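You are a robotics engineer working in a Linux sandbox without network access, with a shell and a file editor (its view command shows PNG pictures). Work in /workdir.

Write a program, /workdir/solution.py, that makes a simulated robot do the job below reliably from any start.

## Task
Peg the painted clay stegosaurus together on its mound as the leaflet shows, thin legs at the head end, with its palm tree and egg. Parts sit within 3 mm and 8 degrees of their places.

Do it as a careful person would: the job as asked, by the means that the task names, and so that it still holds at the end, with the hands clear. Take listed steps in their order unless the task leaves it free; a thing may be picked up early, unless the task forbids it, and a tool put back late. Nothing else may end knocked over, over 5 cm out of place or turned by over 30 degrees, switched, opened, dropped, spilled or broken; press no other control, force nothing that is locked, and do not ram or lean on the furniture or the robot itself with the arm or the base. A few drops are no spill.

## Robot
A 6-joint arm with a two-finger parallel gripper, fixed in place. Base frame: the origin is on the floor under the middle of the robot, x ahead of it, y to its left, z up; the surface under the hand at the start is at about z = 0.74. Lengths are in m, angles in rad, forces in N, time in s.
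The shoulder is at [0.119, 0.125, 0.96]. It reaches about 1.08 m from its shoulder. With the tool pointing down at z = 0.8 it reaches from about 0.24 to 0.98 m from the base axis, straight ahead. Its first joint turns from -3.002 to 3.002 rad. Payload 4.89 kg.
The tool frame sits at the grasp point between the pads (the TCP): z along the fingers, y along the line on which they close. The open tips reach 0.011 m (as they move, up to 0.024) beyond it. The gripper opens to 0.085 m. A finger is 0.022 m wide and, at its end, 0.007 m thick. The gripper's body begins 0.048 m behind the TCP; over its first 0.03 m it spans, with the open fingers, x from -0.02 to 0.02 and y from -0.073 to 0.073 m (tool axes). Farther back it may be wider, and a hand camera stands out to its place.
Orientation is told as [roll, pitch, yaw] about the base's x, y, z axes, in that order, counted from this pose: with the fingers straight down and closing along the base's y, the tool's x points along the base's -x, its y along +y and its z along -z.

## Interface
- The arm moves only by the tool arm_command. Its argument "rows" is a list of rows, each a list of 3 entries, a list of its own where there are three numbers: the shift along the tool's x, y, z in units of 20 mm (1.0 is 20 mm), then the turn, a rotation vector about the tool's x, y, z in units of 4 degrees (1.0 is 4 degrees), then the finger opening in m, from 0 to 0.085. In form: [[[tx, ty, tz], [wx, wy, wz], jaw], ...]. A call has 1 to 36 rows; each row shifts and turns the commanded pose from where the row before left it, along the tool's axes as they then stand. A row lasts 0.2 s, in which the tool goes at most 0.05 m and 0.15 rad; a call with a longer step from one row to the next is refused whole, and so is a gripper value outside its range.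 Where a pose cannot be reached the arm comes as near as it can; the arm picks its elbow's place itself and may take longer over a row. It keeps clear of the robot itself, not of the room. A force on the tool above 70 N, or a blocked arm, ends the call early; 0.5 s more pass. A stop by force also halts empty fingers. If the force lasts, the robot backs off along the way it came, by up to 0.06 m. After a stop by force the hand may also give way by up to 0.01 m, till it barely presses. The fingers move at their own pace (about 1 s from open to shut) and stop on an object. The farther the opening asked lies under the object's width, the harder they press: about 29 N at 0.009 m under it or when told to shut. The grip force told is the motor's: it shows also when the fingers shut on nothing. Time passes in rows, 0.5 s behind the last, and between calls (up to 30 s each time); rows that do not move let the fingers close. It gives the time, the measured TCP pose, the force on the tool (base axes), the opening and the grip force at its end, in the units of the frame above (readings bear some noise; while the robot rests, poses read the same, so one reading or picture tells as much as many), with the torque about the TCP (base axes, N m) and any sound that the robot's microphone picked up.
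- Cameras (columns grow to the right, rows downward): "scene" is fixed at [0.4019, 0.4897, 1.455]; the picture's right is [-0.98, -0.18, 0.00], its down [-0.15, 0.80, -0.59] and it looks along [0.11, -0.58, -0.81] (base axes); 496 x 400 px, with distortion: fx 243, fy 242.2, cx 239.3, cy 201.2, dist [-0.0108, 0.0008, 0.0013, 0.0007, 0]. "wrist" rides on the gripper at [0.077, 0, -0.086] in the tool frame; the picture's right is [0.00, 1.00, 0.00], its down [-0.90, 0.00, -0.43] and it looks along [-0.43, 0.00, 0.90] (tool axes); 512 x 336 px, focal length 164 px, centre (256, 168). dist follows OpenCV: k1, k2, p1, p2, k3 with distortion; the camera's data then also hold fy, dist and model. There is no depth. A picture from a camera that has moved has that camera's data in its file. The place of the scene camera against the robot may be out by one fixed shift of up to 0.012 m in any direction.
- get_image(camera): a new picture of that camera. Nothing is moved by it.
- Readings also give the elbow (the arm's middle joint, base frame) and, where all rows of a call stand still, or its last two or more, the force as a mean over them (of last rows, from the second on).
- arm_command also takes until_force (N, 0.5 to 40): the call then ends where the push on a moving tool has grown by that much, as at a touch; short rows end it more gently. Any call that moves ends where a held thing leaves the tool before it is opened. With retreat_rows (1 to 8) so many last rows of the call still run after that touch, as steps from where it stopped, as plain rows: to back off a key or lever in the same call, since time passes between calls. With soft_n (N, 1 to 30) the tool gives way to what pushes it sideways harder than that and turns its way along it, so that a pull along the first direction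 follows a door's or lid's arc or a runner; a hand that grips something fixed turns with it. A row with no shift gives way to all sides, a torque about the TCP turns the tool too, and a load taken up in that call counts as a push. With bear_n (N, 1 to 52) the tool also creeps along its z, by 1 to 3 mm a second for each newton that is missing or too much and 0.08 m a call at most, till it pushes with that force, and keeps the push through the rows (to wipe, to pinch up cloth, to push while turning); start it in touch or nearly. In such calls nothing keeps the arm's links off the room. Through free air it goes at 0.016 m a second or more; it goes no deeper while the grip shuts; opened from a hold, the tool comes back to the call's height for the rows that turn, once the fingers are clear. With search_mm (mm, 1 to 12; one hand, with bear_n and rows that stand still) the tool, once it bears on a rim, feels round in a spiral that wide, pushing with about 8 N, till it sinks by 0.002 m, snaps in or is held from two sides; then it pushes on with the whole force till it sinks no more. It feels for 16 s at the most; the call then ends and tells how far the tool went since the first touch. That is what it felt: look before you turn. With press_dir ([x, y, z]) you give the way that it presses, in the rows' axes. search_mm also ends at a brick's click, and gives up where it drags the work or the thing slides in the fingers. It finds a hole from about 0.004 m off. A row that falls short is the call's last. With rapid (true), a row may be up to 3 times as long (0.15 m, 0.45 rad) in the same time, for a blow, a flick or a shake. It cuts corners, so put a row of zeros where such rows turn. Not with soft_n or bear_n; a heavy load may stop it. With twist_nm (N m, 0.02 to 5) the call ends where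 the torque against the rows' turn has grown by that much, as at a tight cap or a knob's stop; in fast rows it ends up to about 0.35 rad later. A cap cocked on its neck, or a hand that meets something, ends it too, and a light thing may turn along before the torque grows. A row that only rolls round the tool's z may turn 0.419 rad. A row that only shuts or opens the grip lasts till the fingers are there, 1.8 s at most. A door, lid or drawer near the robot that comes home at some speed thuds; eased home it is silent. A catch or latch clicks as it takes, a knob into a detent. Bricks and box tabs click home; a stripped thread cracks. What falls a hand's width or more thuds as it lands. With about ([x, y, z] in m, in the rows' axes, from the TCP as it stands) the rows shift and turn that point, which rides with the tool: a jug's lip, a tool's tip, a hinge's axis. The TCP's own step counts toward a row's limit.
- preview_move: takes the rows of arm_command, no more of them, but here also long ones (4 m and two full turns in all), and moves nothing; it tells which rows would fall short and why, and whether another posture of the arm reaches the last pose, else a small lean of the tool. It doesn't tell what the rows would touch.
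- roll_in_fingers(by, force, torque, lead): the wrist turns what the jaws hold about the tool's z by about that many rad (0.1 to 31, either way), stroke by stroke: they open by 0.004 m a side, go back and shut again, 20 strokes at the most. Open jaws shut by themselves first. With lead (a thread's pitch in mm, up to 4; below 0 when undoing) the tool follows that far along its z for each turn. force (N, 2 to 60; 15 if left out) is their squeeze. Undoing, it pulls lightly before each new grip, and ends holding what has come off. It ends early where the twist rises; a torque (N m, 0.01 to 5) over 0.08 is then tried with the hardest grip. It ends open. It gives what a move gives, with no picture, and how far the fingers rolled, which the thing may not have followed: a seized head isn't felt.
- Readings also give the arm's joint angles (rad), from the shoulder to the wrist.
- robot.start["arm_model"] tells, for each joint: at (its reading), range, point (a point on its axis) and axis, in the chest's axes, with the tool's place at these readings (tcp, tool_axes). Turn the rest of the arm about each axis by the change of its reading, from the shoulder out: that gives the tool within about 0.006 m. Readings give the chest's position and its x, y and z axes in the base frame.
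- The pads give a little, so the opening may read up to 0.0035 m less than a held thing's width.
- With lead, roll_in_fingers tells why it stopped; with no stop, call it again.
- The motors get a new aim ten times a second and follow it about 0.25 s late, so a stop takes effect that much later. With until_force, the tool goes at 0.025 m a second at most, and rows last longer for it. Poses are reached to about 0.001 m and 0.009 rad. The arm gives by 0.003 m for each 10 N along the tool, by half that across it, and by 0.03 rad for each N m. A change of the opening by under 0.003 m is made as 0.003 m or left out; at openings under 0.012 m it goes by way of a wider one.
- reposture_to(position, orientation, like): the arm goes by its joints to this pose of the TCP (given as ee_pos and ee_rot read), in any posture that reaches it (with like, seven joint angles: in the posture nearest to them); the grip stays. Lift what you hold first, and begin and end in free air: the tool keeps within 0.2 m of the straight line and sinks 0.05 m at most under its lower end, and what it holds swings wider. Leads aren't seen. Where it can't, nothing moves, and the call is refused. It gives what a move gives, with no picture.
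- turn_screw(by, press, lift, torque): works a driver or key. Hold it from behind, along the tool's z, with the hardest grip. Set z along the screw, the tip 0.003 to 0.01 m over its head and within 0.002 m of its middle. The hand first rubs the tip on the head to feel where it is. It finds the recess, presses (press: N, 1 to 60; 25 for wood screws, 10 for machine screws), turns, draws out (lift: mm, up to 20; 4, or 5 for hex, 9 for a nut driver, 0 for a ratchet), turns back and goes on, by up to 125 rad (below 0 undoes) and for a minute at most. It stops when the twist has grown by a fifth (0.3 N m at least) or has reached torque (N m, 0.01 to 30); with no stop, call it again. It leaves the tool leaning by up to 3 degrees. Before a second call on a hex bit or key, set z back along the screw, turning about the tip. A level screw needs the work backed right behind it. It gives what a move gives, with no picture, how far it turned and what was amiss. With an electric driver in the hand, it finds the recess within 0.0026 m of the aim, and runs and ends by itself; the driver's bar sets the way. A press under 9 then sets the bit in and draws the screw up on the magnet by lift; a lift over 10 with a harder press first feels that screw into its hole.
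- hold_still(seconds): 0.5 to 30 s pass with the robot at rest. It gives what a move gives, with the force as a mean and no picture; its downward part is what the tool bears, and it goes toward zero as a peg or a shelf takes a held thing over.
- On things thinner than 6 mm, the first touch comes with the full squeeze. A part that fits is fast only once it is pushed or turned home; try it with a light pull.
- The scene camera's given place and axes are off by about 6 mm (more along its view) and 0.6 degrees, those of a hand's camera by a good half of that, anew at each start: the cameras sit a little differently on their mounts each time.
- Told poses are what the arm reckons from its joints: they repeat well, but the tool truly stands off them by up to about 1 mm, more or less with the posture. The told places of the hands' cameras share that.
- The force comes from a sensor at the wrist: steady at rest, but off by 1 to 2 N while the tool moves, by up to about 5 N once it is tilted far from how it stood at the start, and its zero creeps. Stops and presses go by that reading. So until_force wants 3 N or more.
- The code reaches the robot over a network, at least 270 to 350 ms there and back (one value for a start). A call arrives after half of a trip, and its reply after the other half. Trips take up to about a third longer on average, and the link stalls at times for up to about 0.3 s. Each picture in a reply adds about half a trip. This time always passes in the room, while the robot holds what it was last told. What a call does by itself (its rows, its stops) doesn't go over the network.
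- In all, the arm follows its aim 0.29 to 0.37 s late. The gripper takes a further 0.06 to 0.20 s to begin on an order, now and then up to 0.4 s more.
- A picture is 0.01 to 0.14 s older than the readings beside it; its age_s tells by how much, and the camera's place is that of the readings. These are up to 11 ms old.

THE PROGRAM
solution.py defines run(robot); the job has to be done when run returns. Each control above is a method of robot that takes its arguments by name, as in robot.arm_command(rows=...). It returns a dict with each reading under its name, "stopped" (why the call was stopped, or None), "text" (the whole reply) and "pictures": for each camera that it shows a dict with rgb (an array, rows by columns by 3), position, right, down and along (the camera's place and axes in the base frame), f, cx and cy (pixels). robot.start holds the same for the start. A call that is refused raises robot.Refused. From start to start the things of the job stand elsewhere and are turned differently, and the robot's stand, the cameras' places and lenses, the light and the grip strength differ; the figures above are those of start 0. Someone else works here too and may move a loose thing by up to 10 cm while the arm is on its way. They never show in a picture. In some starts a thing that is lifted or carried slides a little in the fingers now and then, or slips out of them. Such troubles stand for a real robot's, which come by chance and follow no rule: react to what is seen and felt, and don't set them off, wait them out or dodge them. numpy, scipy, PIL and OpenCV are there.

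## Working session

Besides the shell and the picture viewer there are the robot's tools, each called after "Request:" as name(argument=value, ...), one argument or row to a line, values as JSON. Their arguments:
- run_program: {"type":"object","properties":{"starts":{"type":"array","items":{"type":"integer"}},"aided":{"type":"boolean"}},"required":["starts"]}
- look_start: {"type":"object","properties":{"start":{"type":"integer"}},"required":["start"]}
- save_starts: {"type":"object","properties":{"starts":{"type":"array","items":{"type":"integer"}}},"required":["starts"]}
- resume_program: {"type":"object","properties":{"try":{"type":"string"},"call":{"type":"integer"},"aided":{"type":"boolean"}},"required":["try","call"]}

Start 0 reads:
time: 0.0
ee_pos: [0.4906, -0.0567, 1.0375]
ee_rot: [0.0, 0.0, 0.0]
ft_force: [0.0, 0.0, 0.0]
wrist_torque: [0.0, 0.0, 0.0]
grip_width: 0.0852
grasp_force: 0.0
joint angles: [-0.445, -0.155, 0.0, 1.984, 1.829, 1.571, -0.445]
elbow: [0.004, 0.035, 1.38]
chest position: [-0.0001, -0.0, 0.96]
chest axes: [[1.0, 0.0004, 0.0], [-0.0004, 1.0, 0.0], [0.0, 0.0, 1.0]]
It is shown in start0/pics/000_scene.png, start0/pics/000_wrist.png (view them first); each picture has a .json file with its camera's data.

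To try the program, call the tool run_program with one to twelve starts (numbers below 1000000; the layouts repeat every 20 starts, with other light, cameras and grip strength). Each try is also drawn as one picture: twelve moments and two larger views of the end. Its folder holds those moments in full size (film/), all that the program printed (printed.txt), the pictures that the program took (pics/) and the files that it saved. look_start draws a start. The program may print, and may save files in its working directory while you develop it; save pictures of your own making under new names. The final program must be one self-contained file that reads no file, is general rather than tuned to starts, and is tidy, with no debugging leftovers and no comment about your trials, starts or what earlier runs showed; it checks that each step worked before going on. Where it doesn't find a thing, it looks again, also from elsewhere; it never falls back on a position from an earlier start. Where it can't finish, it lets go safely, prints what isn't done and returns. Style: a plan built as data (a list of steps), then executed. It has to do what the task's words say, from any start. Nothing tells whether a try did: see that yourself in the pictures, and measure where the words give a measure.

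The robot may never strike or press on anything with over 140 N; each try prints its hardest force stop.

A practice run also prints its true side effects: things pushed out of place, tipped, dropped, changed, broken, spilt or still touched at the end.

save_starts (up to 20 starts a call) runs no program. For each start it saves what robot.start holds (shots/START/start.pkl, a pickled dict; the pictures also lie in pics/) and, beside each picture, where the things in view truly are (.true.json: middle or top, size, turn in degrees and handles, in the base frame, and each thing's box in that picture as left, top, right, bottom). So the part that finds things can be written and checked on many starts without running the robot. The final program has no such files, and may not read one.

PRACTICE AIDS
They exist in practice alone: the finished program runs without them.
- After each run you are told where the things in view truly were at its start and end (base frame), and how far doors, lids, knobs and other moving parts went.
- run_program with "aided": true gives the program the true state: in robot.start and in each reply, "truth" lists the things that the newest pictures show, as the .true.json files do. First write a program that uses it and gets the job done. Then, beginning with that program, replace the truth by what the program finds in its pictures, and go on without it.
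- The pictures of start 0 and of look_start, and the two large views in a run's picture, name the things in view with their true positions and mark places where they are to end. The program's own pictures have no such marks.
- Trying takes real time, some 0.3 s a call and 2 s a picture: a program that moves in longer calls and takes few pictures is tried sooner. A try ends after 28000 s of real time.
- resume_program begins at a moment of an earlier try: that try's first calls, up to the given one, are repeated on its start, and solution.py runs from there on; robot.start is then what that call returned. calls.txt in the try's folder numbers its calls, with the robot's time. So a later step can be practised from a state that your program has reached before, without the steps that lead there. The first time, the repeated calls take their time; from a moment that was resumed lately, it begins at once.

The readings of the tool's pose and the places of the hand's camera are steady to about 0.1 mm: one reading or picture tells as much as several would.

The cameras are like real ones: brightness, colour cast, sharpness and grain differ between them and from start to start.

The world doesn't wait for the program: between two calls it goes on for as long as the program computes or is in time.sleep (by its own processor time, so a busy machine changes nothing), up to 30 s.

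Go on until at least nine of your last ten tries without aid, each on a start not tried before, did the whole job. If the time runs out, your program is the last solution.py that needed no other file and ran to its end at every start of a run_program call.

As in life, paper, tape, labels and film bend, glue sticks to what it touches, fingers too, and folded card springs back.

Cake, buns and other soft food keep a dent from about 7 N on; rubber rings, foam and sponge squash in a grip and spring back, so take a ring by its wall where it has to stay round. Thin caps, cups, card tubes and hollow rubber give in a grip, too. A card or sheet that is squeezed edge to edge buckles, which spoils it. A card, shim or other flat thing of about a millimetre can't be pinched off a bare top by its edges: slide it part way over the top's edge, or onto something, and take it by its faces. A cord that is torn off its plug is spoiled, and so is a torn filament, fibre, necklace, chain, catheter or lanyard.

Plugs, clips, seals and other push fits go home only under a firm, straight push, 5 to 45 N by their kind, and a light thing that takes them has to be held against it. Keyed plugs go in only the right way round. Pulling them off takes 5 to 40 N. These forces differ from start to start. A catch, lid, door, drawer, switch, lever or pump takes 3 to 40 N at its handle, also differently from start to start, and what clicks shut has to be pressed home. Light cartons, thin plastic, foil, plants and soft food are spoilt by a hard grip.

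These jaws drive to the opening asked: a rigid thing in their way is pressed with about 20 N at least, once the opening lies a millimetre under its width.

```bash
cd /workdir; ls -laR . | head -50; cat start0/pics/*.json; nproc; free -g; python3 -c "import cv2, scipy, numpy; print(cv2.__version__, scipy.__version__, numpy.__version__)"; pip list 2>/dev/null
```

```text
.:
total 16
drwxr-xr-x  4 agent agent 4096 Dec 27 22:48 .
drwxr-xr-x 22 root  root  4096 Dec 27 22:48 ..
drwxr-xr-x  2 agent agent 4096 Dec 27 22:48 pics
drwxr-xr-x  3 agent agent 4096 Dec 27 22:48 start0

./pics:
total 8
drwxr-xr-x 2 agent agent 4096 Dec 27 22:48 .
drwxr-xr-x 4 agent agent 4096 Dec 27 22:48 ..

./start0:
total 12
drwxr-xr-x 3 agent agent 4096 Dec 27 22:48 .
drwxr-xr-x 4 agent agent 4096 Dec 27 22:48 ..
drwxr-xr-x 2 agent agent 4096 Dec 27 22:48 pics

./start0/pics:
total 636
drwxr-xr-x 2 agent agent   4096 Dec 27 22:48 .
drwxr-xr-x 3 agent agent   4096 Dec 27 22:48 ..
-rw-r--r-- 1 agent agent    275 Jan  1  1970 000_scene.json
-rw-r--r-- 1 agent agent 333811 Jan  1  1970 000_scene.png
-rw-r--r-- 1 agent agent    198 Jan  1  1970 000_wrist.json
-rw-r--r-- 1 agent agent 298209 Jan  1  1970 000_wrist.png
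{"position": [0.4019, 0.4897, 1.455], "right": [-0.983, -0.1836, 0.0], "down": [-0.1489, 0.7971, -0.5852], "along": [0.1074, -0.5752, -0.8109], "f": 243.0, "cx": 239.3, "cy": 201.2, "fy": 242.2, "dist": [-0.0108, 0.0008, 0.0013, 0.0007, 0], "model": "radial", "age_s": 0.059}{"position": [0.4142, -0.0563, 1.1238], "right": [-0.0012, 1.0, -0.0006], "down": [0.9023, 0.0013, 0.4312], "along": [0.4312, -0.0001, -0.9023], "f": 163.9, "cx": 256.0, "cy": 168.0, "age_s": 0.039}2
               total        used        free      shared  buff/cache   available
Mem:               3           0           3           0           0           3
Swap:              0           0           0
4.12.0 1.16.1 2.3.5
```

View /workdir/start0/pics/000_scene.png

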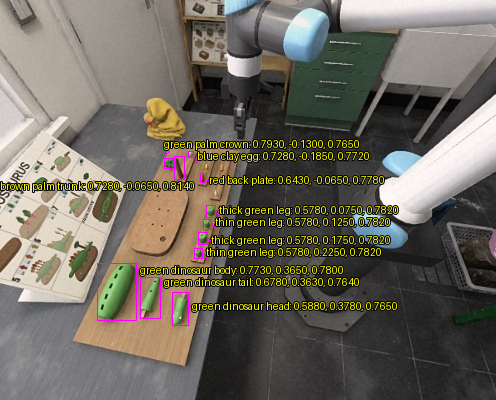

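View /workdir/start0/pics/000_wrist.png

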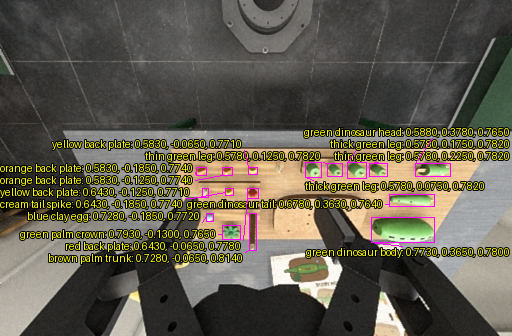

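Request:
save_starts(
  starts=[0,1,2,3,4,5,6,7,8,9,10,11,12,13,14,15,16,17,18,19],
)

```text
shots/0: start.pkl, pics/000_scene.true.json, pics/000_wrist.true.json
shots/1: start.pkl, pics/000_scene.true.json, pics/000_wrist.true.json
shots/2: start.pkl, pics/000_scene.true.json, pics/000_wrist.true.json
shots/3: start.pkl, pics/000_scene.true.json, pics/000_wrist.true.json
shots/4: start.pkl, pics/000_scene.true.json, pics/000_wrist.true.json
shots/5: start.pkl, pics/000_scene.true.json, pics/000_wrist.true.json
shots/6: start.pkl, pics/000_scene.true.json, pics/000_wrist.true.json
shots/7: start.pkl, pics/000_scene.true.json, pics/000_wrist.true.json
shots/8: start.pkl, pics/000_scene.true.json, pics/000_wrist.true.json
shots/9: start.pkl, pics/000_scene.true.json, pics/000_wrist.true.json
shots/10: start.pkl, pics/000_scene.true.json, pics/000_wrist.true.json
shots/11: start.pkl, pics/000_scene.true.json, pics/000_wrist.true.json
shots/12: start.pkl, pics/000_scene.true.json, pics/000_wrist.true.json
shots/13: start.pkl, pics/000_scene.true.json, pics/000_wrist.true.json
shots/14: start.pkl, pics/000_scene.true.json, pics/000_wrist.true.json
shots/15: start.pkl, pics/000_scene.true.json, pics/000_wrist.true.json
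shots/16: start.pkl, pics/000_scene.true.json, pics/000_wrist.true.json
shots/17: start.pkl, pics/000_scene.true.json, pics/000_wrist.true.json
shots/18: start.pkl, pics/000_scene.true.json, pics/000_wrist.true.json
shots/19: start.pkl, pics/000_scene.true.json, pics/000_wrist.true.json
```

```bash
cd /workdir; ls -R shots/0; cat shots/0/pics/000_scene.true.json; echo; cat shots/0/pics/000_wrist.true.json; echo; python3 -c "
import pickle
d=pickle.load(open('shots/0/start.pkl','rb'))
for k,v in d.items():
    if k=='pictures':
        for c,p in v.items(): print(c,{a:(b if a!='rgb' else b.shape) for a,b in p.items()})
    else: print(k,v)
"
```

```text
shots/0:
pics
start.pkl

shots/0/pics:
000_scene.json
000_scene.png
000_scene.true.json
000_wrist.json
000_wrist.png
000_wrist.true.json
{"time_s": 0.0, "things": [{"name": "thin green leg", "centre": [0.578, 0.225, 0.782], "size": [0.02, 0.02, 0.056], "yaw": -90.0, "tilt": 0, "foot_top_z": [0.754, 0.81], "box": [194, 248, 202, 258]}, {"name": "thin green leg", "centre": [0.578, 0.125, 0.782], "size": [0.02, 0.02, 0.056], "yaw": -90.0, "tilt": 0, "foot_top_z": [0.754, 0.81], "box": [203, 219, 211, 229]}, {"name": "thick green leg", "centre": [0.578, 0.075, 0.782], "size": [0.026, 0.026, 0.056], "yaw": -90.0, "tilt": 0, "foot_top_z": [0.754, 0.81], "box": [206, 205, 215, 217]}, {"name": "thick green leg", "centre": [0.578, 0.175, 0.782], "size": [0.026, 0.026, 0.056], "yaw": -90.0, "tilt": 0, "foot_top_z": [0.754, 0.81], "box": [198, 232, 207, 244]}, {"name": "green dinosaur body", "centre": [0.773, 0.365, 0.78], "size": [0.144, 0.057, 0.056], "yaw": -90.0, "tilt": 0, "foot_top_z": [0.752, 0.808], "box": [97, 263, 136, 320]}, {"name": "green dinosaur head", "centre": [0.588, 0.378, 0.765], "size": [0.082, 0.029, 0.026], "yaw":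 -90.0, "tilt": 0, "foot_top_z": [0.752, 0.778], "box": [172, 292, 188, 325]}, {"name": "green dinosaur tail", "centre": [0.678, 0.363, 0.764], "size": [0.111, 0.028, 0.025], "yaw": -90.0, "tilt": 0, "foot_top_z": [0.752, 0.777], "box": [140, 277, 160, 318]}, {"name": "yellow back plate", "centre": [0.583, -0.065, 0.771], "size": [0.02, 0.007, 0.035], "yaw": -90.0, "tilt": 0, "foot_top_z": [0.754, 0.789]}, {"name": "orange back plate", "centre": [0.583, -0.185, 0.774], "size": [0.023, 0.007, 0.04], "yaw": -90.0, "tilt": 0, "foot_top_z": [0.754, 0.794]}, {"name": "red back plate", "centre": [0.643, -0.065, 0.778], "size": [0.026, 0.007, 0.047], "yaw": -90.0, "tilt": 0, "foot_top_z": [0.754, 0.801], "box": [200, 173, 205, 182]}, {"name": "orange back plate", "centre": [0.583, -0.125, 0.774], "size": [0.023, 0.007, 0.04], "yaw": -90.0, "tilt": 0, "foot_top_z": [0.754, 0.794]}, {"name": "yellow back plate", "centre": [0.643, -0.125, 0.771], "size": [0.02, 0.007, 0.035], "yaw": -90.0, "tilt": 0, "foot_top_z": [0.754, 0.789]}, {"name": "cream tail spike", "centre": [0.643, -0.185, 0.774], "size": [0.012, 0.012, 0.043], "yaw": -90.0, "tilt": 0, "foot_top_z": [0.753, 0.796]}, {"name": "brown palm trunk", "centre": [0.728, -0.065, 0.814], "size": [0.018, 0.018, 0.121], "yaw": -90.0, "tilt": 0, "foot_top_z": [0.754, 0.875], "box": [174, 156, 184, 179]}, {"name": "green palm crown", "centre": [0.793, -0.13, 0.765], "size": [0.054, 0.054, 0.026], "yaw": -90.0, "tilt": 0, "foot_top_z": [0.752, 0.778], "box": [164, 158, 175, 168]}, {"name": "blue clay egg", "centre": [0.728, -0.185, 0.772], "size": [0.02, 0.02, 0.027], "yaw": -90.0, "tilt": 0, "foot_top_z": [0.759, 0.786], "box": [188, 151, 193, 157]}]}
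{"time_s": 0.0, "things": [{"name": "thin green leg", "centre": [0.578, 0.225, 0.782], "size": [0.02, 0.02, 0.056], "yaw": -90.0, "tilt": 0, "foot_top_z": [0.754, 0.81], "box": [369, 163, 387, 176]}, {"name": "thin green leg", "centre": [0.578, 0.125, 0.782], "size": [0.02, 0.02, 0.056], "yaw": -90.0, "tilt": 0, "foot_top_z": [0.754, 0.81], "box": [327, 163, 342, 176]}, {"name": "thick green leg", "centre": [0.578, 0.075, 0.782], "size": [0.026, 0.026, 0.056], "yaw": -90.0, "tilt": 0, "foot_top_z": [0.754, 0.81], "box": [305, 162, 321, 177]}, {"name": "thick green leg", "centre": [0.578, 0.175, 0.782], "size": [0.026, 0.026, 0.056], "yaw": -90.0, "tilt": 0, "foot_top_z": [0.754, 0.81], "box": [347, 162, 366, 178]}, {"name": "green dinosaur body", "centre": [0.773, 0.365, 0.78], "size": [0.144, 0.057, 0.056], "yaw": -90.0, "tilt": 0, "foot_top_z": [0.752, 0.808], "box": [371, 217, 434, 242]}, {"name": "green dinosaur head", "centre": [0.588, 0.378, 0.765], "size": [0.082, 0.029, 0.026], "yaw": -90.0, "tilt": 0, "foot_top_z": [0.752, 0.778], "box": [415, 163, 450, 176]}, {"name": "green dinosaur tail", "centre": [0.678, 0.363, 0.764], "size": [0.111, 0.028, 0.025], "yaw": -90.0, "tilt": 0, "foot_top_z": [0.752, 0.777], "box": [389, 194, 434, 206]}, {"name": "yellow back plate", "centre": [0.583, -0.065, 0.771], "size": [0.02, 0.007, 0.035], "yaw": -90.0, "tilt": 0, "foot_top_z": [0.754, 0.789], "box": [248, 167, 257, 174]}, {"name": "orange back plate", "centre": [0.583, -0.185, 0.774], "size": [0.023, 0.007, 0.04], "yaw": -90.0, "tilt": 0, "foot_top_z": [0.754, 0.794], "box": [196, 167, 206, 175]}, {"name": "red back plate", "centre": [0.643, -0.065, 0.778], "size": [0.026, 0.007, 0.047], "yaw": -90.0, "tilt": 0, "foot_top_z": [0.754, 0.801], "box": [247, 188, 258, 198]},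 {"name": "orange back plate", "centre": [0.583, -0.125, 0.774], "size": [0.023, 0.007, 0.04], "yaw": -90.0, "tilt": 0, "foot_top_z": [0.754, 0.794], "box": [222, 167, 232, 175]}, {"name": "yellow back plate", "centre": [0.643, -0.125, 0.771], "size": [0.02, 0.007, 0.035], "yaw": -90.0, "tilt": 0, "foot_top_z": [0.754, 0.789], "box": [225, 188, 233, 195]}, {"name": "cream tail spike", "centre": [0.643, -0.185, 0.774], "size": [0.012, 0.012, 0.043], "yaw": -90.0, "tilt": 0, "foot_top_z": [0.753, 0.796], "box": [202, 188, 208, 197]}, {"name": "brown palm trunk", "centre": [0.728, -0.065, 0.814], "size": [0.018, 0.018, 0.121], "yaw": -90.0, "tilt": 0, "foot_top_z": [0.754, 0.875], "box": [249, 213, 256, 250]}, {"name": "green palm crown", "centre": [0.793, -0.13, 0.765], "size": [0.054, 0.054, 0.026], "yaw": -90.0, "tilt": 0, "foot_top_z": [0.752, 0.778], "box": [222, 225, 240, 239]}, {"name": "blue clay egg", "centre": [0.728, -0.185, 0.772], "size": [0.02, 0.02, 0.027], "yaw": -90.0, "tilt": 0, "foot_top_z": [0.759, 0.786], "box": [206, 213, 213, 221]}]}
stopped None
text time: 0.0
ee_pos: [0.4906, -0.0567, 1.0375]
ee_rot: [0.0, 0.0, 0.0]
ft_force: [0.0, 0.0, 0.0]
wrist_torque: [0.0, 0.0, 0.0]
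grip_width: 0.0852
grasp_force: 0.0
joint angles: [-0.445, -0.155, 0.0, 1.984, 1.829, 1.571, -0.445]
elbow: [0.004, 0.035, 1.38]
chest position: [-0.0001, -0.0, 0.96]
chest axes: [[1.0, 0.0004, 0.0], [-0.0004, 1.0, 0.0], [0.0, 0.0, 1.0]]
time 0.0
ee_pos [0.4906, -0.0567, 1.0375]
ee_rot [0.0, 0.0, 0.0]
ft_force [0.0, 0.0, 0.0]
wrist_torque [0.0, 0.0, 0.0]
grip_width 0.0852
grasp_force 0.0
joint angles [-0.445, -0.155, 0.0, 1.984, 1.829, 1.571, -0.445]
elbow [0.004, 0.035, 1.38]
chest position [-0.0001, -0.0, 0.96]
chest axes [[1.0, 0.0004, 0.0], [-0.0004, 1.0, 0.0], [0.0, 0.0, 1.0]]
scene {'position': array([0.4019, 0.4897, 1.455 ]), 'right': array([-0.983 , -0.1836,  0.    ]), 'down': array([-0.1489,  0.7971, -0.5852]), 'along': array([ 0.1074, -0.5752, -0.8109]), 'f': 243.0, 'cx': 239.3, 'cy': 201.2, 'fy': 242.2, 'dist': array([-0.0108,  0.0008,  0.0013,  0.0007,  0.    ]), 'model': 'radial', 'age_s': 0.059, 'rgb': (400, 496, 3)}
wrist {'position': array([ 0.4142, -0.0563,  1.1238]), 'right': array([-1.2e-03,  1.0e+00, -6.0e-04]), 'down': array([0.9023, 0.0013, 0.4312]), 'along': array([ 4.312e-01, -1.000e-04, -9.023e-01]), 'f': 163.9, 'cx': 256.0, 'cy': 168.0, 'age_s': 0.039, 'rgb': (336, 512, 3)}
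arm_model {'at': [-0.44454, -0.15516, 0.0, 1.98479, 1.82963, 1.57115, -0.44454], 'range': [[-2.96706, 2.96706], [-1.65806, 1.95477], [0.0, 0.0], [0.03491, 2.86234], [-1.15192, 4.76475], [-2.96706, 2.96706], [-3.05433, 3.05433]], 'point': [[0.06, 0.0, 0.0], [0.1193, 0.1246, 0.0], [0.1193, 0.1246, 0.0], [0.0037, 0.0346, 0.4199], [0.3458, -0.1284, 0.3196], [0.4004, -0.0137, 0.3196], [0.4907, -0.0567, 0.2196]], 'axis': [[0.0, 0.0, 1.0], [0.43, 0.9028, 0.0], [0.0, 0.0, 0.0], [0.43, 0.9028, 0.0], [-0.43, -0.9028, 0.0], [-0.9028, 0.43, 0.0], [-0.0002, -0.0003, -1.0]], 'slides': [False, False, False, False, False, False, False], 'tcp': [0.4907, -0.0568, 0.0775], 'tool_axes': [[-1.0, -0.0001, 0.0002], [-0.0001, 1.0, -0.0003], [-0.0002, -0.0003, -1.0]]}
```

```bash
cd /workdir; mkdir -p v; python3 -c "
import cv2,numpy as np
a=cv2.imread('shots/0/pics/000_scene.png')
cv2.imwrite('v/a.png',cv2.resize(a[100:380,0:280],None,fx=4,fy=4,interpolation=cv2.INTER_CUBIC))
a=cv2.imread('shots/0/pics/000_wrist.png')
cv2.imwrite('v/b.png',cv2.resize(a[120:336,130:500],None,fx=4,fy=4,interpolation=cv2.INTER_CUBIC))
ims=[cv2.imread(f'shots/{i}/pics/000_scene.png') for i in range(20)]
for k in range(2):
  s=ims[k*10:k*10+10]+[ims[0]*0]*2
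  cv2.imwrite(f'v/m{k}.png',np.vstack([np.hstack(s[r*4:r*4+4]) for r in range(3)]))
"
```

```text
(no output)
```

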